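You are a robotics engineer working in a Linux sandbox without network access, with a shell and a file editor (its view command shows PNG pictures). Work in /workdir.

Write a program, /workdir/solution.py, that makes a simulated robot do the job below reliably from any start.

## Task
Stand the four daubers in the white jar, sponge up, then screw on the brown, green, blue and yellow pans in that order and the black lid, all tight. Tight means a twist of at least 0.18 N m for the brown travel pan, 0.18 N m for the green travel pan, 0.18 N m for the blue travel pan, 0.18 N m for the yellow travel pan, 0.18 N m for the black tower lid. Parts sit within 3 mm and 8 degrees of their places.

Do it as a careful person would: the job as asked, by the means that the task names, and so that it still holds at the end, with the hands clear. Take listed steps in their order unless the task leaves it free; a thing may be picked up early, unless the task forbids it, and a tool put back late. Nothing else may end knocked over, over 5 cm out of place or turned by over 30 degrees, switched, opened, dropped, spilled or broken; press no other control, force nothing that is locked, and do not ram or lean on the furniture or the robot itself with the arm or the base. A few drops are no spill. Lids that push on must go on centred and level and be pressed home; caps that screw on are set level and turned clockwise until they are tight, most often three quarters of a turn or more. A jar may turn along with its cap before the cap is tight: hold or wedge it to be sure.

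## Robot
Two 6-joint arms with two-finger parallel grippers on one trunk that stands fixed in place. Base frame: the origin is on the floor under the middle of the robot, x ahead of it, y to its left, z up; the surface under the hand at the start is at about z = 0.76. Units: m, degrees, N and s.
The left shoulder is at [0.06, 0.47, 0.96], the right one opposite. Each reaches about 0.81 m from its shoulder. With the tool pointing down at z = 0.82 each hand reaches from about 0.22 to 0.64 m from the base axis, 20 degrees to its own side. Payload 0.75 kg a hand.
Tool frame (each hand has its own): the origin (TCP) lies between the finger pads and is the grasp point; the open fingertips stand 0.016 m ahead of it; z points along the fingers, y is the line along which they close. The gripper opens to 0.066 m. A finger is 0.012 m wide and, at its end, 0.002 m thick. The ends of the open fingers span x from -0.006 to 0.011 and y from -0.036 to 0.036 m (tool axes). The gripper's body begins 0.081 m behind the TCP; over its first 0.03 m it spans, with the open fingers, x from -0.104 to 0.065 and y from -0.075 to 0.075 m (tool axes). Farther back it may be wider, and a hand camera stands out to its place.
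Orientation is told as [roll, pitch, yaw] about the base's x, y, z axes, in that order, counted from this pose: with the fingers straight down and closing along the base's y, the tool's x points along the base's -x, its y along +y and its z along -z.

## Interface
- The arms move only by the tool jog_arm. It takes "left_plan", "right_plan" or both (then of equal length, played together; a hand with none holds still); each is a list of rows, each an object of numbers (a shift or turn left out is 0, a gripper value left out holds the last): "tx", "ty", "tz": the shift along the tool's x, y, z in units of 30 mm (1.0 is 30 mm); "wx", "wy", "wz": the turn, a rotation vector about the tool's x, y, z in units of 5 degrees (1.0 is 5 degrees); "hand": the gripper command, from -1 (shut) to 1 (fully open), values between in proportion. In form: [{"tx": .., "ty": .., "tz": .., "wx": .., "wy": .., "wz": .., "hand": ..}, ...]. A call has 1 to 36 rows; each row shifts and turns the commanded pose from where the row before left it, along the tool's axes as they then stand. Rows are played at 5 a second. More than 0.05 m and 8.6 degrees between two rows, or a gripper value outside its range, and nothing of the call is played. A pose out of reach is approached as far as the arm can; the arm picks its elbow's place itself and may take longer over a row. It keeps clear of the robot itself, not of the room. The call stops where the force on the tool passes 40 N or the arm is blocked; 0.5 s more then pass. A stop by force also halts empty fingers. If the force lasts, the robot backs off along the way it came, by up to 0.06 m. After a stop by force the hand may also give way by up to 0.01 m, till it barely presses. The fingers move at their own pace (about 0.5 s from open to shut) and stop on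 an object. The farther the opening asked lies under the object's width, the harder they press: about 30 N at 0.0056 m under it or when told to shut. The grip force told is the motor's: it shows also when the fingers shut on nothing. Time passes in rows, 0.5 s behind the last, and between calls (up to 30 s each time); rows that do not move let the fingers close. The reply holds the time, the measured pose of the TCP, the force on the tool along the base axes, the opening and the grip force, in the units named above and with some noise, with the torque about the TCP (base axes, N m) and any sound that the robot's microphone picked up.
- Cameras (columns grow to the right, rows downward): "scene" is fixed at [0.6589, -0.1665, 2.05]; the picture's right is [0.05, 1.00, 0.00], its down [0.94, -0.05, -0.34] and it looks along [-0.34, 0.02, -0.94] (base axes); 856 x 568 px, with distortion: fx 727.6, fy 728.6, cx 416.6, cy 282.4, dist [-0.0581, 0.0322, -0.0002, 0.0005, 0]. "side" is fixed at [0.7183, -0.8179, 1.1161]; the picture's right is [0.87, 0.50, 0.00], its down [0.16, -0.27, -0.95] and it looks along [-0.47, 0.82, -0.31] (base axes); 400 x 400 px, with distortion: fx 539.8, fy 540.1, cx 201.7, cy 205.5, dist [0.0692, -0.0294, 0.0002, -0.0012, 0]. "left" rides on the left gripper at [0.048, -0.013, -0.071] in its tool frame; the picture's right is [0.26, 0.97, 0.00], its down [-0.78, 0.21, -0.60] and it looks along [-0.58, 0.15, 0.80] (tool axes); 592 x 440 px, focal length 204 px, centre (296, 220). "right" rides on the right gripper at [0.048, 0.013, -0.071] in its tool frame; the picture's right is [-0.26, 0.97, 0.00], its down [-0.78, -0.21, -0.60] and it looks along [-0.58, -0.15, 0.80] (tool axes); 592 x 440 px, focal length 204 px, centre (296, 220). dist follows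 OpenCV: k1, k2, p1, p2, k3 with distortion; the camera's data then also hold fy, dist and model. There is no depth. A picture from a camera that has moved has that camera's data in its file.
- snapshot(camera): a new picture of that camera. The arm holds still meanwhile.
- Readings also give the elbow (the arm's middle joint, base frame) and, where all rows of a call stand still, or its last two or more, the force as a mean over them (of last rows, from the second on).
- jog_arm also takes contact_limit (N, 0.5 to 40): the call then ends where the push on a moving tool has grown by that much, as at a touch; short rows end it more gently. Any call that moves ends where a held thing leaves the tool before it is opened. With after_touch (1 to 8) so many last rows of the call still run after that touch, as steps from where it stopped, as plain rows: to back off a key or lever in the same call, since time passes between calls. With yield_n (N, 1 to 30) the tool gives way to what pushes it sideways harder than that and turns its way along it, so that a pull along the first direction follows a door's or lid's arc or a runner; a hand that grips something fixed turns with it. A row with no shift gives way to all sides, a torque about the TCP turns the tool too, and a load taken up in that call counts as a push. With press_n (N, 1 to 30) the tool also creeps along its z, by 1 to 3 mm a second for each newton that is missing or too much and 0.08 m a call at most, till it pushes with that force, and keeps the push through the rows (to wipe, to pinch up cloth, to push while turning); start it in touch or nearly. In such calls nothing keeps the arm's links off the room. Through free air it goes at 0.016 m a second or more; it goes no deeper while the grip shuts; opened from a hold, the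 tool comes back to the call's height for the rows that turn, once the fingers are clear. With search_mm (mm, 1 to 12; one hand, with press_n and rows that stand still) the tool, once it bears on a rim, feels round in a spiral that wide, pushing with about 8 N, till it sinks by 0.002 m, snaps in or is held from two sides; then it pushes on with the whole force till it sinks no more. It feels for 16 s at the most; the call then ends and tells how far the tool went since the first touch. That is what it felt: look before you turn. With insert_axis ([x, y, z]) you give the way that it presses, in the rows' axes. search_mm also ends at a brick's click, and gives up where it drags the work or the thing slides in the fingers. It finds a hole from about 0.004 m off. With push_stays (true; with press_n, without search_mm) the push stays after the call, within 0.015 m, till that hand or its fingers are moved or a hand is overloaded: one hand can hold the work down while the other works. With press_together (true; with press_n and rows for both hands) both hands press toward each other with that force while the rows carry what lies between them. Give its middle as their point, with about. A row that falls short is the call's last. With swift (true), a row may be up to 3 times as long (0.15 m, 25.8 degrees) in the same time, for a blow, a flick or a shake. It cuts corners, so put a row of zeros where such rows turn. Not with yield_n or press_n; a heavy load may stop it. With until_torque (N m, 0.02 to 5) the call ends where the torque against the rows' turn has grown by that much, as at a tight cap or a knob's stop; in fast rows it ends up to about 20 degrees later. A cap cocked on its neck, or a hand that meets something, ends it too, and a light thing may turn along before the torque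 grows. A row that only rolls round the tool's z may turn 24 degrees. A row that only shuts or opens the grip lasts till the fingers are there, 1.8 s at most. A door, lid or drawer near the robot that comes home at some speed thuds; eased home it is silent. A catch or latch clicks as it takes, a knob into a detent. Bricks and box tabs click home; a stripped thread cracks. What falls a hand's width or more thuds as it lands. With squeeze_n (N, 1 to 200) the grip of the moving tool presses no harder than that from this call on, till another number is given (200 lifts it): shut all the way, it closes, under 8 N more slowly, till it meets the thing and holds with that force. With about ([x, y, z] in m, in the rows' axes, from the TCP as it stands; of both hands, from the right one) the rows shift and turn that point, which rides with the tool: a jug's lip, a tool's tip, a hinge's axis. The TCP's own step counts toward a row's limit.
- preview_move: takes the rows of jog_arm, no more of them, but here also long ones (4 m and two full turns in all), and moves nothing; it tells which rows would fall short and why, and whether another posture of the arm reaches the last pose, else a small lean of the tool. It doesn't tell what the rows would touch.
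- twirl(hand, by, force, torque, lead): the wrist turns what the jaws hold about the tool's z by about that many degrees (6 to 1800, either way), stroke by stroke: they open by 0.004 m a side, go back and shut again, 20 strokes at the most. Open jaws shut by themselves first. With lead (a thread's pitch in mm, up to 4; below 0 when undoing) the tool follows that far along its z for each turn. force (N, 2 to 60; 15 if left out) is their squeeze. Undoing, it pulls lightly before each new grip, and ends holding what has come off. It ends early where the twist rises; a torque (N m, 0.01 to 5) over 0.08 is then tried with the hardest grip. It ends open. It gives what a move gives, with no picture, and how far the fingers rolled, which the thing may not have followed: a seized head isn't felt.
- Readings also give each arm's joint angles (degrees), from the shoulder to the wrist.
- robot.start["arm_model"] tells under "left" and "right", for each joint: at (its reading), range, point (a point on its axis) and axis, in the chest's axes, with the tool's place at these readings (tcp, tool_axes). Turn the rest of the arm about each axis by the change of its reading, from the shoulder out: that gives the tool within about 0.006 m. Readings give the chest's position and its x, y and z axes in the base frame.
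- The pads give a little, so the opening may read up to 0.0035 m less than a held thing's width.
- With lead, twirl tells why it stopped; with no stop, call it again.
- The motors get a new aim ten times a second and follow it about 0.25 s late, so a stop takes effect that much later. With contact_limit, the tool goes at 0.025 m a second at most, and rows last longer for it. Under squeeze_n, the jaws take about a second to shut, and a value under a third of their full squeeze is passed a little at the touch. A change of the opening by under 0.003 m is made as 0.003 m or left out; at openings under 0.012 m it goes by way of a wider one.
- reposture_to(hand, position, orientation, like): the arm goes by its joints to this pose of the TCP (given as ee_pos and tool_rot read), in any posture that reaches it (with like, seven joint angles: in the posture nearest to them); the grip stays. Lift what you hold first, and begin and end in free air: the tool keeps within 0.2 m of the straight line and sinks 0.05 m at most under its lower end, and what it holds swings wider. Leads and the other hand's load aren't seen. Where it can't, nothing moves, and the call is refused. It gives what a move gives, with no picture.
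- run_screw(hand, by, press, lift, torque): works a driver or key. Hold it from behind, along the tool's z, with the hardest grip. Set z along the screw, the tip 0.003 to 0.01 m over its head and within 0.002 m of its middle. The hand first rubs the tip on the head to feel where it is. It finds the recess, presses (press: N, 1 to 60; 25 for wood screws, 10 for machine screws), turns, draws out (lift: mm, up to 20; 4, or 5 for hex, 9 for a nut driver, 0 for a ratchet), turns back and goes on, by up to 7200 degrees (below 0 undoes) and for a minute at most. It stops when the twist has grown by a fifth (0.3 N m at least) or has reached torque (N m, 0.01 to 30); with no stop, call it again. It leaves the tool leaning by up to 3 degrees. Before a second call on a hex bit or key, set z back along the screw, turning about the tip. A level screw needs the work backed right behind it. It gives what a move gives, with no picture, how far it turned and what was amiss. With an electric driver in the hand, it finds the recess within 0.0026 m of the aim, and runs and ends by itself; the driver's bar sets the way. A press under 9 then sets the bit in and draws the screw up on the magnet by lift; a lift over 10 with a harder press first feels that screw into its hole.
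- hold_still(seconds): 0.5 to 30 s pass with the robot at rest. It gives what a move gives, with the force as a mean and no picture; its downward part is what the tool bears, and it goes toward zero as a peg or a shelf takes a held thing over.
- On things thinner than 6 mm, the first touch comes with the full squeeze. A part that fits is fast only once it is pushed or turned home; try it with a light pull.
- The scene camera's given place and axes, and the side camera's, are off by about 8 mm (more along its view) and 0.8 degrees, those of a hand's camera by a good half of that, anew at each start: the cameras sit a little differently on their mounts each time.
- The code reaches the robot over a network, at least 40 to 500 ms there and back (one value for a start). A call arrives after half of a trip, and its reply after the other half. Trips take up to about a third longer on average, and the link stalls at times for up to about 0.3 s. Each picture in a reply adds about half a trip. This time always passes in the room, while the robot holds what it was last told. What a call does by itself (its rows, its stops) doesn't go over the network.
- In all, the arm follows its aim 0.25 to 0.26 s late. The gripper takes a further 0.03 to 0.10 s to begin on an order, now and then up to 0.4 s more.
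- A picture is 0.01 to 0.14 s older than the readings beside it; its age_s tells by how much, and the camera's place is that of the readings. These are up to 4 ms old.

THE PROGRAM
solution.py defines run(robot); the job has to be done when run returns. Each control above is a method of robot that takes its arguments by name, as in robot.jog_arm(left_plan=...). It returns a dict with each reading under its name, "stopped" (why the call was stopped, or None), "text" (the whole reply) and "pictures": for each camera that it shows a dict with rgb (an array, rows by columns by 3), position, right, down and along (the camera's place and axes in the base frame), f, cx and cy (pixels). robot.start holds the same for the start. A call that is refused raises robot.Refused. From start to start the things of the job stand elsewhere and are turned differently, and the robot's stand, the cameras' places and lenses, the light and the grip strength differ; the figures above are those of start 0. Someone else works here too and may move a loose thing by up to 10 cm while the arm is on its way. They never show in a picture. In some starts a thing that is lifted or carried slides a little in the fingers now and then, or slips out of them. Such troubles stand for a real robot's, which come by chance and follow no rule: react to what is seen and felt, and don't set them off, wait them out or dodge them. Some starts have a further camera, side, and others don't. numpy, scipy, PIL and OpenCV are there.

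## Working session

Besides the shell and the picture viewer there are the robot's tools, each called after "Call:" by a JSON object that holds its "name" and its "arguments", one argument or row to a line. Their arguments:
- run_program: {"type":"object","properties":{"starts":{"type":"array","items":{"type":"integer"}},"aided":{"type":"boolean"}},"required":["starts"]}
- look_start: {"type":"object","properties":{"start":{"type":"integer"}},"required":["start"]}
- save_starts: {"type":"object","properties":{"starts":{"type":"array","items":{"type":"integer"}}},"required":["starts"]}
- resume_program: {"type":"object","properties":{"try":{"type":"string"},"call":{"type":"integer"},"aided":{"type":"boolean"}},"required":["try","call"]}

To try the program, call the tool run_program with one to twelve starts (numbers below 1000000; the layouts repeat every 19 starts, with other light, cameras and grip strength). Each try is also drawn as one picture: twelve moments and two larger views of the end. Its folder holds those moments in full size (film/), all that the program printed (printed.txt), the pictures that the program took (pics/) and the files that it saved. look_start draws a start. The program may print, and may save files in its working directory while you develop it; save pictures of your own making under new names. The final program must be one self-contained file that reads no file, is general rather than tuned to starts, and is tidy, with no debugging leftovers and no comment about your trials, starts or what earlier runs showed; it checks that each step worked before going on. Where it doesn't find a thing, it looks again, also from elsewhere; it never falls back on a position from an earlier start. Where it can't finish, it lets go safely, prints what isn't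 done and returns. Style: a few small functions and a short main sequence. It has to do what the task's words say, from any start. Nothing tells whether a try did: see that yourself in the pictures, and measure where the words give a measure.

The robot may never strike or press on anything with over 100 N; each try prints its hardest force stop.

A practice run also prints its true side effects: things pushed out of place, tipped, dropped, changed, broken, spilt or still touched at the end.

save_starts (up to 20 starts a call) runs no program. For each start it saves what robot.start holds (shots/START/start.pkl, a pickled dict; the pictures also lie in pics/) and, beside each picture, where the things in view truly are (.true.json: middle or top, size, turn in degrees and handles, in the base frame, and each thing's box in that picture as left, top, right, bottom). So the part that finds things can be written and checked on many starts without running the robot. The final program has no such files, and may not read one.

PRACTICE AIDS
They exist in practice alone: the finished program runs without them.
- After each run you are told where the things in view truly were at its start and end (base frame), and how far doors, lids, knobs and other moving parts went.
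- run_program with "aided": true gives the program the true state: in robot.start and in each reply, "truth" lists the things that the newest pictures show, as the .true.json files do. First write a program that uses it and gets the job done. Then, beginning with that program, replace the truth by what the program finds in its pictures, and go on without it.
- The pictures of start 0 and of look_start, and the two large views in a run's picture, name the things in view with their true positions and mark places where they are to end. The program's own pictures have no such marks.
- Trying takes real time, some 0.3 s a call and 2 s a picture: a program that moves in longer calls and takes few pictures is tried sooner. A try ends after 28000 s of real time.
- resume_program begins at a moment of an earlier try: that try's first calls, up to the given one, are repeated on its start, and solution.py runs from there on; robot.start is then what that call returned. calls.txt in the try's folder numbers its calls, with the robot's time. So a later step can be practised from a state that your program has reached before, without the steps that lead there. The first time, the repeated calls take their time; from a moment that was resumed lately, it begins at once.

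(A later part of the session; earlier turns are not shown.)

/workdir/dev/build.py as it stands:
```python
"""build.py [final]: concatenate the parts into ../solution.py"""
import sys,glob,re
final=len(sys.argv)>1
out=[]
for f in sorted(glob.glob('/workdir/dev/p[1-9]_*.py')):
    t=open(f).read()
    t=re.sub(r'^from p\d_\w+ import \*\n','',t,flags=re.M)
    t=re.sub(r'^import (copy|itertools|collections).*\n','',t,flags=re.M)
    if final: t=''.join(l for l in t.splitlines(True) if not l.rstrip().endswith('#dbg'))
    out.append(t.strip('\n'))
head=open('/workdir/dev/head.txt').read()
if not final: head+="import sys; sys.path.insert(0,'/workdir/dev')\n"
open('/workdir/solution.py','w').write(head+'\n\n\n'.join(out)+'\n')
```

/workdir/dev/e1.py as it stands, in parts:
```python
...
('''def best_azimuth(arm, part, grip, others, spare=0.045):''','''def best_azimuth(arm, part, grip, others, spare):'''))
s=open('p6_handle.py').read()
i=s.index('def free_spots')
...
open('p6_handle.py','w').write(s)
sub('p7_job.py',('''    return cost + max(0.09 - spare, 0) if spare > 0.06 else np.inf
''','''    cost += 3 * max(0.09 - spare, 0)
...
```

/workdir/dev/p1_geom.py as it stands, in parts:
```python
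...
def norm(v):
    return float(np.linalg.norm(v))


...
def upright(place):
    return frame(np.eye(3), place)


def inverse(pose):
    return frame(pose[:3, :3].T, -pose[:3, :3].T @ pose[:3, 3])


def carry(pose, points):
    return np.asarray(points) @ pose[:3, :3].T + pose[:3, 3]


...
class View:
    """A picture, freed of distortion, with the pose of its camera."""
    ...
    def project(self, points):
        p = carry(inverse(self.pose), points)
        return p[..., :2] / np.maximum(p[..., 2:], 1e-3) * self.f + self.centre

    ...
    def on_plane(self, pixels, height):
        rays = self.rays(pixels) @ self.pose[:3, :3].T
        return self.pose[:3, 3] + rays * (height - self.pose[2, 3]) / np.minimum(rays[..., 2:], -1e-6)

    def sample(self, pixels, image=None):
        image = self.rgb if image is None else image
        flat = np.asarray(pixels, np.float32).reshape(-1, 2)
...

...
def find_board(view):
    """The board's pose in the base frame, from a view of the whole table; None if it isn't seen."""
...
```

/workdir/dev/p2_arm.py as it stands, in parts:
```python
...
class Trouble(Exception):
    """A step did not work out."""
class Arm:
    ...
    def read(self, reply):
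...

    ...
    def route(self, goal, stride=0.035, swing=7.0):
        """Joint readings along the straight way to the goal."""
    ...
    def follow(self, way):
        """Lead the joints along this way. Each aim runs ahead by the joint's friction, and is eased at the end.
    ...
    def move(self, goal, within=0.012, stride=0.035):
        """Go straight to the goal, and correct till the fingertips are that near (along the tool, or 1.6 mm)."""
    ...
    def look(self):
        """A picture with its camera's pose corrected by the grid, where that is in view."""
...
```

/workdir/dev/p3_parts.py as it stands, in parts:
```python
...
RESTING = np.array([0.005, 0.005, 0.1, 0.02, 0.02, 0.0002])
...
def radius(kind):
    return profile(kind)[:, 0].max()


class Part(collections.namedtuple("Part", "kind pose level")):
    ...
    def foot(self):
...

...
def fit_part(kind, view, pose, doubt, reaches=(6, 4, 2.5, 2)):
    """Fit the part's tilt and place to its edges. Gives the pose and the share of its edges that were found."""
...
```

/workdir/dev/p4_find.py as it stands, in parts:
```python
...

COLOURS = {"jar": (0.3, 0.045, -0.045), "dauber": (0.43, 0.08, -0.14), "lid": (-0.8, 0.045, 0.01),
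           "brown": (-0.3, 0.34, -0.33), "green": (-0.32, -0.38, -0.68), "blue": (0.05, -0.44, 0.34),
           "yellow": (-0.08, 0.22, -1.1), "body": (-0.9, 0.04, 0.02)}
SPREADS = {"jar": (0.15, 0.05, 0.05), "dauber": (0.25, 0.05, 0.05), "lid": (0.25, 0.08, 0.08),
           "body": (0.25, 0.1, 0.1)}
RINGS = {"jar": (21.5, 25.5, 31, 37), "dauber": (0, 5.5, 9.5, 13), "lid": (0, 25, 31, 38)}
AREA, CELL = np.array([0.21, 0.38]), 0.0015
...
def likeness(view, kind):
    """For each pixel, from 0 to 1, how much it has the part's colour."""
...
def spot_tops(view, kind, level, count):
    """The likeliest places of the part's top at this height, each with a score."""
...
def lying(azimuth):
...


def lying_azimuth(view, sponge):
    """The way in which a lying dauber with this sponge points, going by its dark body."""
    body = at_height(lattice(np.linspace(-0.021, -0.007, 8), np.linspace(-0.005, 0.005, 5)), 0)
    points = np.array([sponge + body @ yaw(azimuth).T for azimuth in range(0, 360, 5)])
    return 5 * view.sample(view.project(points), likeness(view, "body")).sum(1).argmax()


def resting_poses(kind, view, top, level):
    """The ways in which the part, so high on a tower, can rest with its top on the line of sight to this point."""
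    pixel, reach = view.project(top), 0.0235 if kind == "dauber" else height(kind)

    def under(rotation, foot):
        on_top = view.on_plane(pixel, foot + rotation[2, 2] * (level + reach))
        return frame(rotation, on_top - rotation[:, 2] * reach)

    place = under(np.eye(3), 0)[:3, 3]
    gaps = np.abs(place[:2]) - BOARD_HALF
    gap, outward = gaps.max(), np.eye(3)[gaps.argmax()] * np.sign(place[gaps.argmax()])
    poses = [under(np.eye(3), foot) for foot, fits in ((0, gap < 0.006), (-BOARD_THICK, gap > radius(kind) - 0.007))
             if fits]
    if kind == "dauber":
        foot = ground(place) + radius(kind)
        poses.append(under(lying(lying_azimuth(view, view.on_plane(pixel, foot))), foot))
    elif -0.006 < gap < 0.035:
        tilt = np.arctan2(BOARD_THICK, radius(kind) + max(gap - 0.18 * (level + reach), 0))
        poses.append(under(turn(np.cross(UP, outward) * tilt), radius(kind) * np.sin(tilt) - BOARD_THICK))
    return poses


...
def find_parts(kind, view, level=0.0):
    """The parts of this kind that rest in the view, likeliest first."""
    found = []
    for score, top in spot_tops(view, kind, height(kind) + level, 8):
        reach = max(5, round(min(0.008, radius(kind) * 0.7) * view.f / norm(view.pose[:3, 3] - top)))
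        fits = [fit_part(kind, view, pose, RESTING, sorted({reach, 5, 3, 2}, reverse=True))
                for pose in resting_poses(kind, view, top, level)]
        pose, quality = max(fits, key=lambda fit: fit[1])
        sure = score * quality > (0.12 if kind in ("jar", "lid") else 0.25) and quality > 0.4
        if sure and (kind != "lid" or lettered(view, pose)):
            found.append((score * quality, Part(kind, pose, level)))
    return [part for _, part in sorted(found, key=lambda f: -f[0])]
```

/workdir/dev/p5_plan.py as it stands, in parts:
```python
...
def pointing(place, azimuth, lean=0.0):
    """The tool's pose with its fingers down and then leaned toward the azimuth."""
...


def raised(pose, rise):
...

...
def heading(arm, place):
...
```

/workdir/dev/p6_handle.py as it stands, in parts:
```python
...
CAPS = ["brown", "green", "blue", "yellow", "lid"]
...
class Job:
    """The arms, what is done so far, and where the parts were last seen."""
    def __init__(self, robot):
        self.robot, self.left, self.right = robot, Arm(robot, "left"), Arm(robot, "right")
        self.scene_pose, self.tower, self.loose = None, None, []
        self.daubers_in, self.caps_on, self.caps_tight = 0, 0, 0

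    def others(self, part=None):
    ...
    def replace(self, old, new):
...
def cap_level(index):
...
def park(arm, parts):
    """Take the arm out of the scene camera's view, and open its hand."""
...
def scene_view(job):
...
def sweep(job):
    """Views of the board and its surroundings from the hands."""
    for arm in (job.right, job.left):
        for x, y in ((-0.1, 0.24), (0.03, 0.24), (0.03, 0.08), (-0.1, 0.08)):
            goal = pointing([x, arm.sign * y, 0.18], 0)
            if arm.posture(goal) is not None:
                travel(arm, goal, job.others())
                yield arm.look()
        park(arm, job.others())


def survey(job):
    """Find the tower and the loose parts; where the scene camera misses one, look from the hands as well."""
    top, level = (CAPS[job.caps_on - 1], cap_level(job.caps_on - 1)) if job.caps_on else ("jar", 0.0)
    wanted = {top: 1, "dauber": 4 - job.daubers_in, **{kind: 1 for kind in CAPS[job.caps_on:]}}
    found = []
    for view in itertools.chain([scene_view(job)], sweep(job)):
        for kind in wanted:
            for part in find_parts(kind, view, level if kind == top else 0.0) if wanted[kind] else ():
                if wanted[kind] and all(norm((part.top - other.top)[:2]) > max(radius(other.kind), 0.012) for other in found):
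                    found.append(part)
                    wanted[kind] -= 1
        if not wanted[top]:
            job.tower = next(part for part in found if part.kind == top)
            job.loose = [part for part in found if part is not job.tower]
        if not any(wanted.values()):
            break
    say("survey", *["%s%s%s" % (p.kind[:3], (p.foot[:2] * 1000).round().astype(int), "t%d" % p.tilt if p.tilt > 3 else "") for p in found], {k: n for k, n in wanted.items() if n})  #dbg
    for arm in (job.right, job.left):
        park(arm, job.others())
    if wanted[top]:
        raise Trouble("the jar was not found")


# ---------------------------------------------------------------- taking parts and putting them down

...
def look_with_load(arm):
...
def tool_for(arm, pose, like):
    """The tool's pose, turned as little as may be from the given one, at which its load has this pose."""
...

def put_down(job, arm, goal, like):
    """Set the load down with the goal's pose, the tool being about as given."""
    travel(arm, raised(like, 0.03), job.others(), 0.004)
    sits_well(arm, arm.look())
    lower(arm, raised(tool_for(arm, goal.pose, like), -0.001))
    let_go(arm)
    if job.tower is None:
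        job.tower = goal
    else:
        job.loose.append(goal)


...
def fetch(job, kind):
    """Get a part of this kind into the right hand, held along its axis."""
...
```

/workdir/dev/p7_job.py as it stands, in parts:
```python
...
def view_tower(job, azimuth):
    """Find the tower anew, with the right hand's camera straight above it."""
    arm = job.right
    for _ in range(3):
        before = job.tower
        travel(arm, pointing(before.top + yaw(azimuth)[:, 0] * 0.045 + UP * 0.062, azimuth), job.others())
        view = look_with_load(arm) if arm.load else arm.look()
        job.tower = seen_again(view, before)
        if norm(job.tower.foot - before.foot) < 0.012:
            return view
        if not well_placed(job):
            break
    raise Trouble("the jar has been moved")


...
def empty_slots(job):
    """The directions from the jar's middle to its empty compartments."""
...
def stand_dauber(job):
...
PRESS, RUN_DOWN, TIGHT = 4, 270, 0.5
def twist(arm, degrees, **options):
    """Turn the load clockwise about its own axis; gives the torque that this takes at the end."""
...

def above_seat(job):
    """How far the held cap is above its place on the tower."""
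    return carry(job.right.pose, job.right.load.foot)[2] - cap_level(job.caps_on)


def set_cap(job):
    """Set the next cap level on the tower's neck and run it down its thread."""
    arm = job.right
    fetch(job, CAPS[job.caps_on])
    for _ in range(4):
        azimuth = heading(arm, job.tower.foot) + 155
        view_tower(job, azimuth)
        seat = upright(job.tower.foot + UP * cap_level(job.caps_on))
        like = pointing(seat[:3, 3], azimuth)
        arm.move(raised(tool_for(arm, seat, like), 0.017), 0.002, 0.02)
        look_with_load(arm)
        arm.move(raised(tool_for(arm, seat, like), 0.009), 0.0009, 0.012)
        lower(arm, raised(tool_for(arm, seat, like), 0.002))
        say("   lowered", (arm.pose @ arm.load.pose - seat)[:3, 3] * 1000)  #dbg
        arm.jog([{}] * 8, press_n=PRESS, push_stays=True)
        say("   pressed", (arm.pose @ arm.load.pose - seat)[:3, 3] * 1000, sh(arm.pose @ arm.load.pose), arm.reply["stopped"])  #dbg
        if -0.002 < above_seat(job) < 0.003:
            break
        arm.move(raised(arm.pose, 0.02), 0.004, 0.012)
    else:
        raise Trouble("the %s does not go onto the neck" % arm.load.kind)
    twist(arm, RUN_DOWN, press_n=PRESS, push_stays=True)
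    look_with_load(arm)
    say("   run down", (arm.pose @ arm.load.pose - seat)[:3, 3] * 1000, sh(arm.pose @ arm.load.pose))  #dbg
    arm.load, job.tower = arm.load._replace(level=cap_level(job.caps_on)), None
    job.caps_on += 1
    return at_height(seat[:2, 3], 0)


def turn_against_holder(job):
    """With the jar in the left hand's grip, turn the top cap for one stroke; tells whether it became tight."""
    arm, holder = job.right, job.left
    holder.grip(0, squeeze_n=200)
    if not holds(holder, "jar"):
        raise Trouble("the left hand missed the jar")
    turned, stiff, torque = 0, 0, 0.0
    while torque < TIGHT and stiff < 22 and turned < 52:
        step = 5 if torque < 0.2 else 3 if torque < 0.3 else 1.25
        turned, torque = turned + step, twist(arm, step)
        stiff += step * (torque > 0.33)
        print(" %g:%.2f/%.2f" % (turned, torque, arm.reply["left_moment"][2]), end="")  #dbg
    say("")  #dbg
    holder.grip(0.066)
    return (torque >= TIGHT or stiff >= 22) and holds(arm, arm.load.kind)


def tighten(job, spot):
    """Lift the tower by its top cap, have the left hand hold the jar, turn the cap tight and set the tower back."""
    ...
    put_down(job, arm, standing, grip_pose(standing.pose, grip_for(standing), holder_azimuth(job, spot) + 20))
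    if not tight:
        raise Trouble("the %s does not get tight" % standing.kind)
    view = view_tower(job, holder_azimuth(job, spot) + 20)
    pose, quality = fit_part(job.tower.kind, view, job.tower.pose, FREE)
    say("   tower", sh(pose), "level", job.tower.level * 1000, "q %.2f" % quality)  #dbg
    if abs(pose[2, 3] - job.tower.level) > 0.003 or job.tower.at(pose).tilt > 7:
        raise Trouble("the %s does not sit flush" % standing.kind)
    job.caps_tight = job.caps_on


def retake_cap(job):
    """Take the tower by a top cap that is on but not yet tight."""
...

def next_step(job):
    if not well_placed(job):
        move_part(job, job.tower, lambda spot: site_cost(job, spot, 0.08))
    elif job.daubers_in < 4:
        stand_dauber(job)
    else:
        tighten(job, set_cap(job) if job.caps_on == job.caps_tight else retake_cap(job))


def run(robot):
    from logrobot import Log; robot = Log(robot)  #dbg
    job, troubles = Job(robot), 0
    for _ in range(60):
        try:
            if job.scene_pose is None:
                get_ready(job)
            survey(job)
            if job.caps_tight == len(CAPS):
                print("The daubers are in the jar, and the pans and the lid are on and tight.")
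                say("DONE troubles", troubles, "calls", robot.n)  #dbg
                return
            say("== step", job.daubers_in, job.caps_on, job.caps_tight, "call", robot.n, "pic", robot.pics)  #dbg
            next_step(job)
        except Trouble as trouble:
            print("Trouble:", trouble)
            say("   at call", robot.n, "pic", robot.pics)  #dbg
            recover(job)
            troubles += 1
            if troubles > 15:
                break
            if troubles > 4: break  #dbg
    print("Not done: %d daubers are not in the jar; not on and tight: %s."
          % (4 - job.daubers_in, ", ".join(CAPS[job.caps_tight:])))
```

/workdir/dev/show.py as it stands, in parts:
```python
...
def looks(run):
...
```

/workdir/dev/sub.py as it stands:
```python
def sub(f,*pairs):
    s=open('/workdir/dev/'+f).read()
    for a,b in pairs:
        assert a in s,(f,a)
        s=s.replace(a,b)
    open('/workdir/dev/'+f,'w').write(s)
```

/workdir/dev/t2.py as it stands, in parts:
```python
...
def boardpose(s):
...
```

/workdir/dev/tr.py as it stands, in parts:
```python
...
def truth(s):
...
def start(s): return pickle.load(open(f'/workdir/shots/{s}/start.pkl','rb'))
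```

View /tmp/a.png

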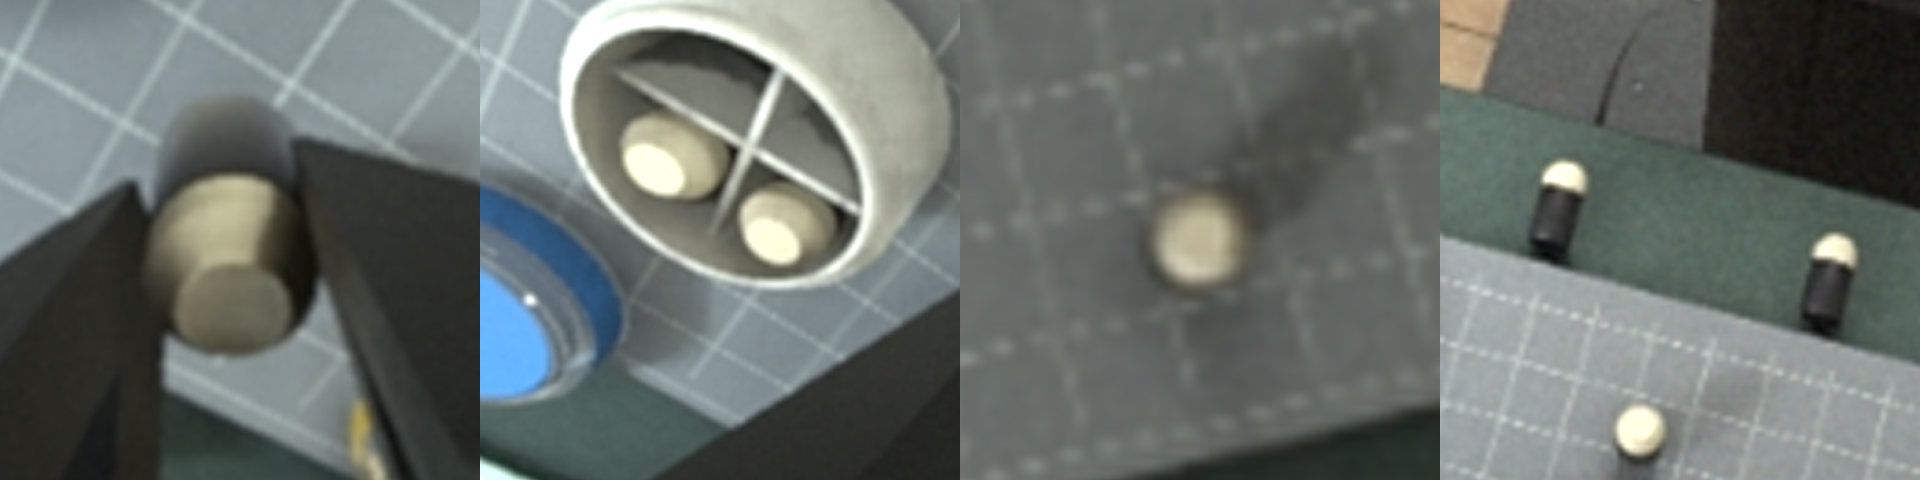

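```bash
cd /workdir/dev; python - <<'EOF'
from sub import sub
sub('p4_find.py',('"dauber": (0.43, 0.08, -0.14)','"dauber": (0.35, 0.07, -0.135)'),('"dauber": (0.25, 0.05, 0.05)','"dauber": (0.33, 0.055, 0.05)'),
('"dauber": (0, 5.5, 9.5, 13)','"dauber": (0, 4.6, 9.5, 13)'),('"body": (-0.9, 0.04, 0.02)','"body": (-1.05, 0.03, 0.02)'),('"body": (0.25, 0.1, 0.1)','"body": (0.3, 0.1, 0.1)'))
EOF
cat > t43.py <<'EOF'
from show import *; import t2,pickle; from tr import truth
def one(v,B,T,tag):
    T=[(carry(inverse(B),t['centre']),t['tilt']) for t in T if t['name']=='dauber' and t['foot_top_z'][0]<.768]
    L=likeness(v,'body'); out=[]
    for score,top in spot_tops(v,'dauber',.028,8):
        P=resting_poses('dauber',v,top,0.); fits=[fit_part('dauber',v,p,RESTING,(5,3,2)) for p in P]
        body=carry(P[-1],[[0,y,z] for y in np.linspace(-.005,.005,5) for z in np.linspace(.0025,.0165,8)])
        b=v.sample(v.project(body),L).mean()
        m=[t for c,t in T if min(norm((carry(p,UP*.014)-c)[:2]) for p,q in fits)<.012]
        out.append(('F' if not m else 'L' if m[0]>45 else 'U',score,b,max([q for p,q in fits[:-1]]+[0]),fits[-1][1],tag))
    return out
R=[]
for s in list(range(19))+list(range(100,120)):
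    st=pickle.load(open(f'/workdir/shots/{s}/start.pkl','rb')); v=View(st['pictures']['scene']); find_board(v)
    if s not in (105,109): R+=one(v,t2.boardpose(s),truth(s),s)
for run,s,ns in (('029_start6',6,[8]),('029_start14',14,[15,23,25,27])):
    V=looks(run)
    for n in ns:
        if V[n].cam=='scene': find_board(V[n])
        R+=one(V[n],t2.boardpose(s),V[n].truth,(s,n))
f=lambda r:print(r[0],'score %.2f body %.2f up %.2f lie %.2f'%r[1:5],r[5])
for r in R:
    if r[0]=='L' or r[0]=='U' and (r[2]>.15 or r[4]>r[3]-.05 or r[1]*r[3]<.4) or r[0]=='F' and r[1]*max(r[3:5])>.12: f(r)
print(len(R))
EOF
python t43.py | sort
```

```text
263
F score 0.22 body 0.00 up 0.64 lie 0.30 (14, 27)
F score 0.22 body 0.00 up 0.77 lie 0.41 (14, 23)
F score 0.22 body 0.00 up 0.78 lie 0.53 (14, 27)
F score 0.24 body 0.34 up 0.42 lie 0.56 102
F score 0.24 body 0.73 up 0.52 lie 0.71 100
F score 0.25 body 0.01 up 0.49 lie 0.54 (14, 25)
F score 0.25 body 0.02 up 0.50 lie 0.37 119
F score 0.26 body 0.00 up 0.49 lie 0.28 (14, 27)
F score 0.26 body 0.00 up 0.73 lie 0.23 (14, 23)
F score 0.26 body 0.05 up 0.61 lie 0.47 9
F score 0.27 body 0.52 up 0.46 lie 0.38 12
F score 0.28 body 0.18 up 0.39 lie 0.56 2
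F score 0.29 body 0.01 up 0.51 lie 0.48 (14, 23)
F score 0.30 body 0.00 up 0.70 lie 0.33 (14, 25)
F score 0.30 body 0.24 up 0.39 lie 0.52 5
F score 0.32 body 0.31 up 0.72 lie 0.41 119
F score 0.33 body 0.00 up 0.36 lie 0.16 (14, 23)
F score 0.33 body 0.00 up 0.48 lie 0.35 111
F score 0.33 body 0.08 up 0.49 lie 0.26 115
F score 0.33 body 0.22 up 0.34 lie 0.56 103
F score 0.33 body 0.46 up 0.39 lie 0.53 111
F score 0.34 body 0.43 up 0.39 lie 0.30 7
F score 0.34 body 0.53 up 0.50 lie 0.41 12
F score 0.36 body 0.19 up 0.46 lie 0.29 119
F score 0.37 body 0.59 up 0.53 lie 0.42 0
F score 0.38 body 0.00 up 0.22 lie 0.36 115
F score 0.38 body 0.00 up 0.36 lie 0.31 115
F score 0.38 body 0.00 up 0.45 lie 0.40 111
F score 0.47 body 0.41 up 0.37 lie 0.25 16
F score 0.48 body 0.35 up 0.30 lie 0.18 16
L score 0.52 body 0.72 up 0.62 lie 0.66 (6, 8)
L score 0.53 body 0.63 up 0.49 lie 0.66 101
L score 0.64 body 0.66 up 0.35 lie 0.36 3
L score 0.70 body 0.54 up 0.72 lie 0.71 100
L score 0.76 body 0.68 up 0.37 lie 0.76 119
L score 0.77 body 0.42 up 0.22 lie 0.32 (14, 23)
L score 0.78 body 0.57 up 0.27 lie 0.82 117
L score 0.80 body 0.36 up 0.24 lie 0.84 (14, 27)
L score 0.80 body 0.65 up 0.42 lie 0.71 5
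L score 0.81 body 0.76 up 0.55 lie 0.87 14
L score 0.81 body 0.79 up 0.57 lie 0.86 (14, 15)
L score 0.85 body 0.41 up 0.22 lie 0.36 (14, 25)
L score 0.86 body 0.67 up 0.58 lie 0.87 (14, 15)
L score 0.86 body 0.73 up 0.45 lie 0.88 14
U score 0.71 body 0.22 up 1.00 lie 0.42 112
U score 0.71 body 0.63 up 0.59 lie 0.30 12
U score 0.78 body 0.33 up 1.00 lie 0.58 10
U score 0.79 body 0.70 up 0.76 lie 0.49 104
U score 0.80 body 0.18 up 0.98 lie 0.63 118
U score 0.81 body 0.22 up 0.98 lie 0.45 3
U score 0.82 body 0.43 up 1.00 lie 0.44 108
U score 0.83 body 0.26 up 0.81 lie 0.56 11
U score 0.83 body 0.41 up 0.72 lie 0.48 111
U score 0.84 body 0.24 up 1.00 lie 0.59 4
U score 0.84 body 0.33 up 0.91 lie 0.48 12
U score 0.85 body 0.22 up 0.93 lie 0.67 100
U score 0.85 body 0.23 up 0.86 lie 0.42 112
U score 0.85 body 0.35 up 0.89 lie 0.45 10
U score 0.86 body 0.15 up 0.83 lie 0.30 7
U score 0.86 body 0.18 up 0.98 lie 0.46 117
U score 0.86 body 0.22 up 0.81 lie 0.51 114
U score 0.86 body 0.30 up 0.75 lie 0.49 115
U score 0.86 body 0.46 up 0.73 lie 0.49 12
U score 0.86 body 0.52 up 0.76 lie 0.39 114
U score 0.87 body 0.21 up 0.97 lie 0.39 5
U score 0.87 body 0.26 up 0.96 lie 0.65 18
U score 0.87 body 0.26 up 0.98 lie 0.59 103
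U score 0.87 body 0.33 up 0.84 lie 0.60 103
U score 0.87 body 0.33 up 0.90 lie 0.55 18
U score 0.88 body 0.18 up 0.98 lie 0.57 116
U score 0.88 body 0.19 up 0.98 lie 0.54 2
U score 0.88 body 0.20 up 0.87 lie 0.57 17
U score 0.88 body 0.20 up 0.88 lie 0.57 17
U score 0.88 body 0.21 up 0.89 lie 0.43 10
U score 0.88 body 0.21 up 0.92 lie 0.29 5
U score 0.88 body 0.33 up 0.81 lie 0.65 103
U score 0.88 body 0.45 up 0.85 lie 0.29 111
U score 0.89 body 0.19 up 0.85 lie 0.38 112
U score 0.89 body 0.20 up 0.82 lie 0.56 17
U score 0.89 body 0.24 up 1.00 lie 0.61 110
U score 0.89 body 0.26 up 0.90 lie 0.65 2
U score 0.89 body 0.26 up 0.96 lie 0.51 113
U score 0.89 body 0.33 up 0.93 lie 0.55 18
U score 0.89 body 0.37 up 0.89 lie 0.53 103
U score 0.89 body 0.39 up 0.89 lie 0.64 18
U score 0.90 body 0.19 up 0.90 lie 0.37 116
U score 0.90 body 0.19 up 0.93 lie 0.27 114
U score 0.90 body 0.21 up 0.98 lie 0.40 0
U score 0.90 body 0.25 up 1.00 lie 0.35 (14, 15)
U score 0.90 body 0.29 up 0.83 lie 0.48 112
U score 0.90 body 0.32 up 0.71 lie 0.73 115
U score 0.90 body 0.32 up 0.97 lie 0.65 2
U score 0.90 body 0.34 up 0.81 lie 0.77 118
U score 0.91 body 0.10 up 0.59 lie 0.61 (6, 8)
U score 0.91 body 0.16 up 0.90 lie 0.46 104
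U score 0.91 body 0.16 up 0.98 lie 0.65 11
U score 0.91 body 0.17 up 1.00 lie 0.55 102
U score 0.91 body 0.18 up 0.88 lie 0.49 17
U score 0.91 body 0.18 up 0.97 lie 0.50 1
U score 0.91 body 0.18 up 1.00 lie 0.51 4
U score 0.91 body 0.19 up 0.89 lie 0.66 7
U score 0.91 body 0.19 up 0.98 lie 0.70 (14, 15)
U score 0.91 body 0.24 up 0.82 lie 0.47 0
U score 0.91 body 0.28 up 0.88 lie 0.52 0
U score 0.92 body 0.10 up 0.60 lie 0.70 8
U score 0.92 body 0.16 up 0.75 lie 0.56 113
U score 0.92 body 0.16 up 1.00 lie 0.69 106
U score 0.92 body 0.17 up 0.93 lie 0.64 8
U score 0.92 body 0.18 up 0.90 lie 0.44 106
U score 0.92 body 0.18 up 0.92 lie 0.68 119
U score 0.92 body 0.20 up 0.96 lie 0.35 13
U score 0.92 body 0.21 up 1.00 lie 0.24 14
U score 0.92 body 0.23 up 0.98 lie 0.53 113
U score 0.92 body 0.27 up 0.92 lie 0.64 15
U score 0.92 body 0.33 up 0.98 lie 0.52 11
U score 0.92 body 0.35 up 0.83 lie 0.46 113
U score 0.93 body 0.26 up 0.81 lie 0.27 16
U score 0.93 body 0.37 up 1.00 lie 0.39 114
U score 0.93 body 0.66 up 0.94 lie 0.44 11
U score 0.94 body 0.27 up 0.92 lie 0.31 107
U score 0.95 body 0.18 up 0.92 lie 0.44 7
U score 0.95 body 0.28 up 0.87 lie 0.45 9
```

```bash
cd /workdir/dev; cat > e2.py <<'EOF'
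from sub import sub
sub('p4_find.py',
('''def lying_azimuth(view, sponge):
    """The way in which a lying dauber with this sponge points, going by its dark body."""
''','''def lying_azimuths(view, sponge):
    """The ways in which a lying dauber with this sponge may point, going by its dark body."""
'''),
('''    return 5 * view.sample(view.project(points), likeness(view, "body")).sum(1).argmax()
''','''    dark = view.sample(view.project(points), likeness(view, "body")).mean(1)
    return 5 * dark.argmax() + np.array([0, -12, 12]) if dark.max() > 0.33 else []
'''),
('''        poses.append(under(lying(lying_azimuth(view, view.on_plane(pixel, foot))), foot))
''','''        poses += [under(lying(azimuth), foot) for azimuth in lying_azimuths(view, view.on_plane(pixel, foot))]
'''),
('''        pose, quality = max(fits, key=lambda fit: fit[1])
''','''        pose, quality = max(fits, key=lambda fit: fit[1], default=(None, 0))
'''))
s=open('p6_handle.py').read()
i,j=s.index('def survey'),s.index('# ---------------------------------------------------------------- taking parts')
s=s[:i]+'''def pick_out(wanted, views):
    """The wanted parts, each given by its kind and level, as far as the views show them."""
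    found, missing = [], collections.Counter(wanted)
    for view in views:
        for kind, level in +missing:
            for part in find_parts(kind, view, level):
                if missing[kind, level] and all(
                        norm((part.top - other.top)[:2]) > max(radius(other.kind), 0.012) for other in found):
                    found.append(part)
                    missing[kind, level] -= 1
        if not +missing:
            break
    return found


def survey(job, closely):
    """Find the tower and the loose parts. If the tower's tight top is hidden, the next cap is on it already."""
    caps = [(kind, 0.0) for kind in CAPS[job.caps_tight:]]
    top = (CAPS[job.caps_tight - 1], cap_level(job.caps_tight - 1)) if job.caps_tight else ("jar", 0.0)
    scene = [scene_view(job)]
    views = itertools.chain(sweep(job), scene) if closely else itertools.chain(scene, sweep(job))
    found = pick_out(caps + [top] + [("dauber", 0.0)] * (4 - job.daubers_in), views)
    job.loose = [part for part in found if part.kind != top[0]]
    towers = [part for part in found if part.kind == top[0]]
    if not towers and caps and job.daubers_in == 4:
        job.loose = [part for part in found if part.kind != caps[0][0]]
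        towers = pick_out([(caps[0][0], cap_level(job.caps_tight))], scene)
    say("survey", *["%s%s%s" % (p.kind[:3], (p.foot[:2] * 1000).round().astype(int), "t%d" % p.tilt if p.tilt > 3 else "") for p in towers + job.loose])  #dbg
    for arm in (job.right, job.left):
        park(arm, job.others())
    if not towers:
        raise Trouble("the jar was not found")
    job.tower = towers[0]


'''+s[j:]
s=s.replace('''        self.daubers_in, self.caps_on, self.caps_tight = 0, 0, 0
''','''        self.daubers_in, self.caps_tight = 0, 0
''')
s=s.replace('''                yield arm.look()
        park(arm, job.others())
''','''                yield arm.look()
        park(arm, job.others())
''')
s=s.replace('''def put_down(job, arm, goal, like):
    """Set the load down with the goal's pose, the tool being about as given."""
''','''def put_down(job, arm, goal, like, depth=0.001):
    """Set the load down with the goal's pose, or up to so much deeper, the tool being about as given."""
''').replace('tool_for(arm, goal.pose, like), -0.001))','tool_for(arm, goal.pose, like), -depth))')
open('p6_handle.py','w').write(s)
s=open('p7_job.py').read()
i,j=s.index('def above_seat'),s.index('def turn_against_holder')
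s=s[:i]+'''def set_cap(job):
    """Set the next cap level on the tower's neck and run it down its thread; gives the tower's spot."""
    arm, level = job.right, cap_level(job.caps_tight)
    fetch(job, CAPS[job.caps_tight])
    for attempt in range(10):
        azimuth = heading(arm, job.tower.foot) + 155
        view_tower(job, azimuth)
        seat = upright(job.tower.foot + UP * level + yaw(137 * attempt)[:, 0] * 0.0006 * (attempt > 1))
        like = pointing(seat[:3, 3], azimuth)
        for rise, within in ((0.017, 0.002), (0.009, 0.0012)):
            arm.move(raised(tool_for(arm, seat, like), rise), within, 0.02)
            look_with_load(arm)
        arm.move(raised(tool_for(arm, seat, like), 0.008), 0.0008, 0.012)
        a = carry(arm.pose, arm.load.foot) - job.tower.foot - UP * level  #dbg
        arm.follow(arm.route(raised(tool_for(arm, seat, like), 0.001), 0.003))
        b = carry(arm.pose, arm.load.foot) - job.tower.foot - UP * level  #dbg
        arm.jog([{}] * 8, press_n=PRESS, push_stays=True)
        say("   SEAT", arm.load.kind, a * 1000, b * 1000, (carry(arm.pose, arm.load.foot) - job.tower.foot - UP * level) * 1000, "az %.0f" % heading(arm, job.tower.foot))  #dbg
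        if abs(carry(arm.pose, arm.load.foot)[2] - level) < 0.003:
            break
        arm.move(raised(arm.pose, 0.02), 0.004, 0.012)
    else:
        raise Trouble("the %s does not go onto the neck" % arm.load.kind)
    spot, job.tower, arm.load = job.tower.foot, None, arm.load._replace(level=level)
    twist(arm, RUN_DOWN, press_n=PRESS, push_stays=True)
    look_with_load(arm)
    say("   run down", (arm.pose @ arm.load.pose - seat)[:3, 3] * 1000, sh(arm.pose @ arm.load.pose))  #dbg
    return spot


'''+s[j:]
s=s.replace('    job.caps_tight = job.caps_on\n','    job.caps_tight += 1\n')
s=s.replace('''                        put_down(job, arm, goal, like)
''','''                        put_down(job, arm, goal, like, load.level + 0.002)
''')
s=s.replace('''    elif job.daubers_in < 4:
        stand_dauber(job)
    else:
        tighten(job, set_cap(job) if job.caps_on == job.caps_tight else retake_cap(job))
''','''    elif job.daubers_in < 4:
        stand_dauber(job)
    else:
        tighten(job, retake_cap(job) if job.tower.kind == CAPS[job.caps_tight] else set_cap(job))
''')
s=s.replace('''    arm = job.right
    fetch(job, "dauber")
''','''    arm = job.right
    if all(part.kind != "dauber" for part in job.loose) and not empty_slots(job):
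        return
    fetch(job, "dauber")
''')
s=s.replace('''    job, troubles = Job(robot), 0
''','''    job, troubles, in_a_row = Job(robot), 0, 0
    import os; os.path.exists('/workdir/dev/hook.py') and exec(open('/workdir/dev/hook.py').read())  #dbg
''').replace('            survey(job)\n','            survey(job, closely=in_a_row % 3 == 2)\n').replace('''            next_step(job)
''','''            next_step(job)
            in_a_row = 0
''').replace('            troubles += 1\n','            troubles, in_a_row = troubles + 1, in_a_row + 1\n').replace('job.daubers_in, job.caps_on, job.caps_tight, "call"','job.daubers_in, job.caps_tight, "call"').replace('if troubles > 4: break','if troubles > 7 or in_a_row > 3: break')
open('p7_job.py','w').write(s)
EOF
python e2.py; grep -n caps_on p*.py; python build.py; (python t36.py 3 5 6 14 &  python bench.py 029_start6 029_start14; wait)
```

```text
3 9 R0.49 [dau r90 [ -75 -120] R0.41] [dau r-45 [ -75 -120] R0.41] [dau l24 [-75   0] R0.51] [gre l0 [-75  44] R0.55] [yel l12 [-75  29] R0.53] 2s
5 9 R0.47 [dau r90 [  30 -195] R0.41] [dau r45 [  30 -195] R0.41] [dau l0 [-75  74] R0.55] [gre r12 [ -60 -105] R0.40] [yel l0 [-75  74] R0.55] 2s
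6 9 R0.50 [dau r90 [-45 -90] R0.42] [dau r45 [-45 -90] R0.42] [dau l12 [-30   0] R0.51] [dau l0 [-30  44] R0.55] [dau l0 [-30  44] R0.55] [gre l0 [-30  44] R0.55] 3s
14 9 R0.68 [jar l36 [-45 -30] R0.49] [dau r90 [ 15 -90] R0.49] [dau r45 [ 15 -90] R0.49] [dau r90 [ 15 -90] R0.49] [dau r45 [ 15 -90] R0.49] [dau l24 [-75  14] R0.51] [gre l12 [-75  29] R0.52] [yel l12 [-75  29] R0.52] [lid r24 [  30 -105] R0.49] 3s
029_start6 83 scene dauber MISS [-131.2  -68.7    1. ] 90 5
[161, 106]
```

```bash
cd /workdir/dev; cat > dbg.py <<'EOF'
import numpy as np, os
np.set_printoptions(suppress=True,linewidth=220,precision=1)
_f=[]
def say(*a,end='\n'):
    if os.getcwd().endswith('/dev'): return print(*a,end=end,flush=True)
    if not _f: _f.append(open('dbg.txt','w'))
    print(*a,file=_f[0],end=end,flush=True)
def sh(p): return '%s tilt %s'%(p[:3,3]*1e3,np.degrees(p[:2,2]))
EOF
python - <<'EOF'
from sub import sub
sub('p7_job.py',('        print(" %g:%.2f/%.2f"','        say(" %g:%.2f/%.2f"'),('''            say("   at call", robot.n, "pic", robot.pics)  #dbg''','''            say("TROUBLE", trouble, "at call", robot.n, "pic", robot.pics)  #dbg'''))
EOF
python build.py
```

```text
(no output)
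```

Call:
{"name": "run_program", "arguments": {
  "starts": [1,3,5,6,12,14],
  "aided": true
}}

```text
start 1: the program ran to its end; ended at 1284 s after 610 calls; force stops 0; side effects: none; picture: runs/032_start1/film.png
truly, at the start (base frame, m): white dauber jar middle [0.393, -0.112, 0.783], turned 97.0 degrees; dauber middle [0.454, -0.057, 0.78], turned 176.0 degrees; dauber middle [0.425, -0.22, 0.78], turned 116.0 degrees; dauber middle [0.329, 0.005, 0.78], turned -98.0 degrees; dauber middle [0.524, -0.056, 0.774], turned -7.0 degrees; brown travel pan middle [0.302, -0.242, 0.775], turned -2.0 degrees; green travel pan middle [0.355, 0.13, 0.775], turned -60.0 degrees; blue travel pan middle [0.485, -0.145, 0.775], turned 173.0 degrees; yellow travel pan middle [0.469, 0.013, 0.775], turned 14.0 degrees; black tower lid middle [0.421, -0.302, 0.773], turned 116.0 degrees; grey project board middle [0.386, -0.09, 0.763], turned -91.0 degrees
truly, at the end (base frame, m): white dauber jar middle [0.391, -0.112, 0.783], turned 87.0 degrees; dauber middle [0.383, -0.101, 0.784], turned 173.0 degrees; dauber middle [0.401, -0.125, 0.784], turned 88.0 degrees; dauber middle [0.403, -0.104, 0.784], turned -106.0 degrees; dauber middle [0.383, -0.123, 0.784], turned -19.0 degrees; brown travel pan middle [0.391, -0.112, 0.805], turned -121.0 degrees; green travel pan middle [0.391, -0.112, 0.819], turned 153.0 degrees; blue travel pan middle [0.391, -0.112, 0.833], turned 24.0 degrees; yellow travel pan middle [0.391, -0.112, 0.847], turned -130.0 degrees; black tower lid middle [0.391, -0.112, 0.858], turned 29.0 degrees
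Trouble: the dauber is not where it was
The daubers are in the jar, and the pans and the lid are on and tight.

start 3: the program ran to its end; ended at 292 s after 128 calls; force stops 0; side effects: none; picture: runs/032_start3/film.png
truly, at the start (base frame, m): white dauber jar middle [0.347, -0.073, 0.783], turned -15.0 degrees; dauber middle [0.261, -0.1, 0.767], turned 91.0 degrees; dauber middle [0.424, -0.096, 0.78], turned -28.0 degrees; dauber middle [0.526, -0.156, 0.774], turned -180.0 degrees; dauber middle [0.48, 0.039, 0.78], turned 126.0 degrees; brown travel pan middle [0.514, -0.238, 0.774], turned 92.0 degrees; green travel pan middle [0.32, 0.146, 0.775], turned -118.0 degrees; blue travel pan middle [0.395, -0.18, 0.775], turned 89.0 degrees; yellow travel pan middle [0.498, 0.113, 0.775], turned 0.0 degrees; black tower lid middle [0.438, -0.273, 0.773], turned 71.0 degrees; grey project board middle [0.395, -0.033, 0.763], turned -90.0 degrees; fine red paintbrush middle [0.624, -0.091, 0.768], turned -33.0 degrees
truly, at the end (base frame, m): white dauber jar middle [0.347, -0.073, 0.783], turned -14.0 degrees; dauber middle [0.311, -0.139, 0.773], turned 45.0 degrees; dauber middle [0.358, -0.065, 0.784], turned -24.0 degrees; dauber middle [0.526, -0.156, 0.774], turned -180.0 degrees; dauber middle [0.48, 0.039, 0.78], turned 126.0 degrees; brown travel pan middle [0.514, -0.238, 0.774], turned 92.0 degrees; green travel pan middle [0.32, 0.146, 0.775], turned -118.0 degrees; blue travel pan middle [0.395, -0.18, 0.775], turned 89.0 degrees; yellow travel pan middle [0.498, 0.113, 0.775], turned 0.0 degrees; black tower lid middle [0.438, -0.273, 0.773], turned 71.0 degrees; grey project board middle [0.395, -0.033,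 0.763], turned -90.0 degrees; fine red paintbrush middle [0.624, -0.091, 0.768], turned -33.0 degrees
Trouble: the right arm is held up
Trouble: the right arm is held up
Trouble: the right arm is held up
Trouble: the right arm is held up
Not done: 3 daubers are not in the jar; not on and tight: brown, green, blue, yellow, lid.

start 5: the program ran to its end; ended at 1410 s after 755 calls; force stops 0; side effects: none; picture: runs/032_start5/film.png
truly, at the start (base frame, m): white dauber jar middle [0.314, -0.07, 0.783], turned 158.0 degrees; dauber middle [0.338, -0.216, 0.78], turned 93.0 degrees; dauber middle [0.421, 0.176, 0.78], turned 102.0 degrees; dauber middle [0.277, -0.269, 0.78], turned 160.0 degrees; dauber middle [0.51, -0.248, 0.767], turned 90.0 degrees; brown travel pan middle [0.471, -0.316, 0.775], turned -121.0 degrees; green travel pan middle [0.437, -0.043, 0.775], turned -31.0 degrees; blue travel pan middle [0.423, -0.182, 0.775], turned -112.0 degrees; yellow travel pan middle [0.301, 0.112, 0.775], turned -48.0 degrees; black tower lid middle [0.335, -0.311, 0.773], turned 113.0 degrees; grey project board middle [0.386, -0.065, 0.763], turned -92.0 degrees
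truly, at the end (base frame, m): white dauber jar middle [0.341, -0.117, 0.783], turned 108.0 degrees; dauber middle [0.354, -0.125, 0.784], turned 55.0 degrees; dauber middle [0.328, -0.112, 0.784], turned -175.0 degrees; dauber middle [0.35, -0.105, 0.784], turned 131.0 degrees; dauber middle [0.334, -0.129, 0.784], turned 38.0 degrees; brown travel pan middle [0.341, -0.117, 0.805], turned 59.0 degrees; green travel pan middle [0.341, -0.117, 0.819], turned -93.0 degrees; blue travel pan middle [0.341, -0.117, 0.833], turned 122.0 degrees; yellow travel pan middle [0.341, -0.117, 0.847], turned -95.0 degrees; black tower lid middle [0.341, -0.117, 0.858], turned -19.0 degrees
Trouble: the dauber is not where it was
Trouble: a dauber does not go into the jar
The daubers are in the jar, and the pans and the lid are on and tight.

start 6: the program ran to its end; ended at 138 s after 60 calls; force stops 0; side effects: none; picture: runs/032_start6/film.png
truly, at the start (base frame, m): white dauber jar middle [0.381, -0.093, 0.783], turned -44.0 degrees; dauber middle [0.222, -0.106, 0.767], turned 95.0 degrees; dauber middle [0.341, 0.098, 0.78], turned -112.0 degrees; dauber middle [0.426, 0.194, 0.78], turned -17.0 degrees; dauber middle [0.426, 0.062, 0.78], turned 127.0 degrees; brown travel pan middle [0.457, -0.272, 0.775], turned -97.0 degrees; green travel pan middle [0.364, 0.162, 0.775], turned 65.0 degrees; blue travel pan middle [0.464, -0.15, 0.775], turned 81.0 degrees; yellow travel pan middle [0.27, -0.04, 0.775], turned 58.0 degrees; black tower lid middle [0.354, -0.305, 0.771], turned 77.0 degrees; grey project board middle [0.352, -0.035, 0.763], turned -89.0 degrees; fine red paintbrush middle [0.574, -0.041, 0.768], turned -33.0 degrees
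truly, at the end (base frame, m): white dauber jar middle [0.381, -0.093, 0.783], turned -44.0 degrees; dauber middle [0.222, -0.106, 0.767], turned 95.0 degrees; dauber middle [0.341, 0.098, 0.78], turned -112.0 degrees; dauber middle [0.426, 0.194, 0.78], turned -17.0 degrees; dauber middle [0.426, 0.062, 0.78], turned 127.0 degrees; brown travel pan middle [0.457, -0.272, 0.775], turned -97.0 degrees; green travel pan middle [0.364, 0.162, 0.775], turned 65.0 degrees; blue travel pan middle [0.464, -0.15, 0.775], turned 81.0 degrees; yellow travel pan middle [0.27, -0.04, 0.775], turned 58.0 degrees; black tower lid middle [0.354, -0.305, 0.771], turned 77.0 degrees; grey project board middle [0.352, -0.035, 0.763], turned -89.0 degrees; fine red paintbrush middle [0.574, -0.041, 0.768], turned -33.0 degrees; blue card offcut middle [0.565, 0.47, 0.76], turned 14.0 degrees
Trouble: the dauber is not where it was
Trouble: the dauber is not where it was
Trouble: the dauber is not where it was
Trouble: the dauber is not where it was
Not done: 4 daubers are not in the jar; not on and tight: brown, green, blue, yellow, lid.

start 12: the program ran to its end; ended at 1011 s after 575 calls; force stops 0; side effects: none; picture: runs/032_start12/film.png
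truly, at the start (base frame, m): white dauber jar middle [0.471, 0.096, 0.782], turned 58.0 degrees; dauber middle [0.348, 0.094, 0.78], turned -48.0 degrees; dauber middle [0.285, -0.199, 0.78], turned 2.0 degrees; dauber middle [0.453, -0.279, 0.78], turned 166.0 degrees; dauber middle [0.326, -0.141, 0.78], turned -111.0 degrees; brown travel pan middle [0.464, -0.18, 0.775], turned 47.0 degrees; green travel pan middle [0.33, 0.168, 0.775], turned 14.0 degrees; blue travel pan middle [0.263, -0.315, 0.774], turned 127.0 degrees; yellow travel pan middle [0.288, 0.032, 0.775], turned -70.0 degrees; black tower lid middle [0.456, 0.009, 0.773], turned -180.0 degrees; grey project board middle [0.355, -0.05, 0.763], turned -90.0 degrees; fine red paintbrush middle [0.574, -0.041, 0.768], turned -33.0 degrees
truly, at the end (base frame, m): white dauber jar middle [0.305, -0.066, 0.783], turned -68.0 degrees; dauber middle [0.292, -0.062, 0.784], turned -173.0 degrees; dauber middle [0.308, -0.051, 0.784], turned 6.0 degrees; dauber middle [0.299, -0.077, 0.784], turned 68.0 degrees; dauber middle [0.319, -0.069, 0.784], turned -174.0 degrees; brown travel pan middle [0.305, -0.066, 0.805], turned -166.0 degrees; green travel pan middle [0.305, -0.066, 0.819], turned -146.0 degrees; blue travel pan middle [0.305, -0.066, 0.833], turned -53.0 degrees; yellow travel pan middle [0.305, -0.066, 0.847], turned 160.0 degrees; black tower lid middle [0.456, 0.009, 0.773], turned -180.0 degrees; grey project board middle [0.355, -0.05, 0.763], turned -90.0 degrees; fine red paintbrush middle [0.574, -0.041, 0.768], turned -33.0 degrees; glass craft mat middle [0.69, -0.033, 0.762], turned -90.0 degrees; landscape card middle [0.698, -0.088, 0.767], turned -136.0 degrees;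 empty cellophane sleeve middle [0.642, 0.299, 0.76], its own corners [[0.569, 0.324, 0.76], [0.589, 0.242, 0.761], [0.715, 0.273, 0.762], [0.695, 0.356, 0.762]], 100% lying open; clear shimmer pot middle [0.792, -0.108, 0.775], turned -90.0 degrees
Trouble: the lid is not where it was
Trouble: the lid is not where it was
Trouble: the lid is not where it was
Trouble: the lid is not where it was
Not done: 0 daubers are not in the jar; not on and tight: lid.

start 14: the program ran to its end; ended at 443 s after 222 calls; force stops 0; side effects: none; picture: runs/032_start14/film.png
truly, at the start (base frame, m): white dauber jar middle [0.502, 0.044, 0.783], turned -80.0 degrees; dauber middle [0.533, 0.124, 0.774], turned -85.0 degrees; dauber middle [0.275, -0.082, 0.767], turned -89.0 degrees; dauber middle [0.275, 0.011, 0.767], turned -89.0 degrees; dauber middle [0.322, -0.047, 0.78], turned -41.0 degrees; brown travel pan middle [0.457, -0.292, 0.775], turned 151.0 degrees; green travel pan middle [0.467, 0.176, 0.775], turned 49.0 degrees; blue travel pan middle [0.342, -0.15, 0.775], turned 29.0 degrees; yellow travel pan middle [0.424, 0.03, 0.775], turned -164.0 degrees; black tower lid middle [0.507, -0.082, 0.773], turned -87.0 degrees; grey project board middle [0.405, -0.05, 0.763], turned -90.0 degrees; fine red paintbrush middle [0.624, -0.041, 0.768], turned -33.0 degrees
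truly, at the end (base frame, m): white dauber jar middle [0.361, -0.081, 0.783], turned -116.0 degrees; dauber middle [0.533, 0.124, 0.774], turned -85.0 degrees; dauber middle [0.357, -0.069, 0.784], turned 147.0 degrees; dauber middle [0.317, -0.038, 0.773], turned -91.0 degrees; dauber middle [0.374, -0.076, 0.784], turned -110.0 degrees; brown travel pan middle [0.457, -0.292, 0.775], turned 151.0 degrees; green travel pan middle [0.467, 0.176, 0.775], turned 49.0 degrees; blue travel pan middle [0.342, -0.15, 0.775], turned 29.0 degrees; yellow travel pan middle [0.424, 0.03, 0.775], turned -164.0 degrees; black tower lid middle [0.507, -0.082, 0.773], turned -87.0 degrees; grey project board middle [0.405, -0.05, 0.763], turned -90.0 degrees; fine red paintbrush middle [0.624, -0.041, 0.768], turned -33.0 degrees
Trouble: the dauber is not where it was
Trouble: the right arm is held up
Trouble: the right arm is held up
Trouble: the right arm is held up
Not done: 2 daubers are not in the jar; not on and tight: brown, green, blue, yellow, lid.
```

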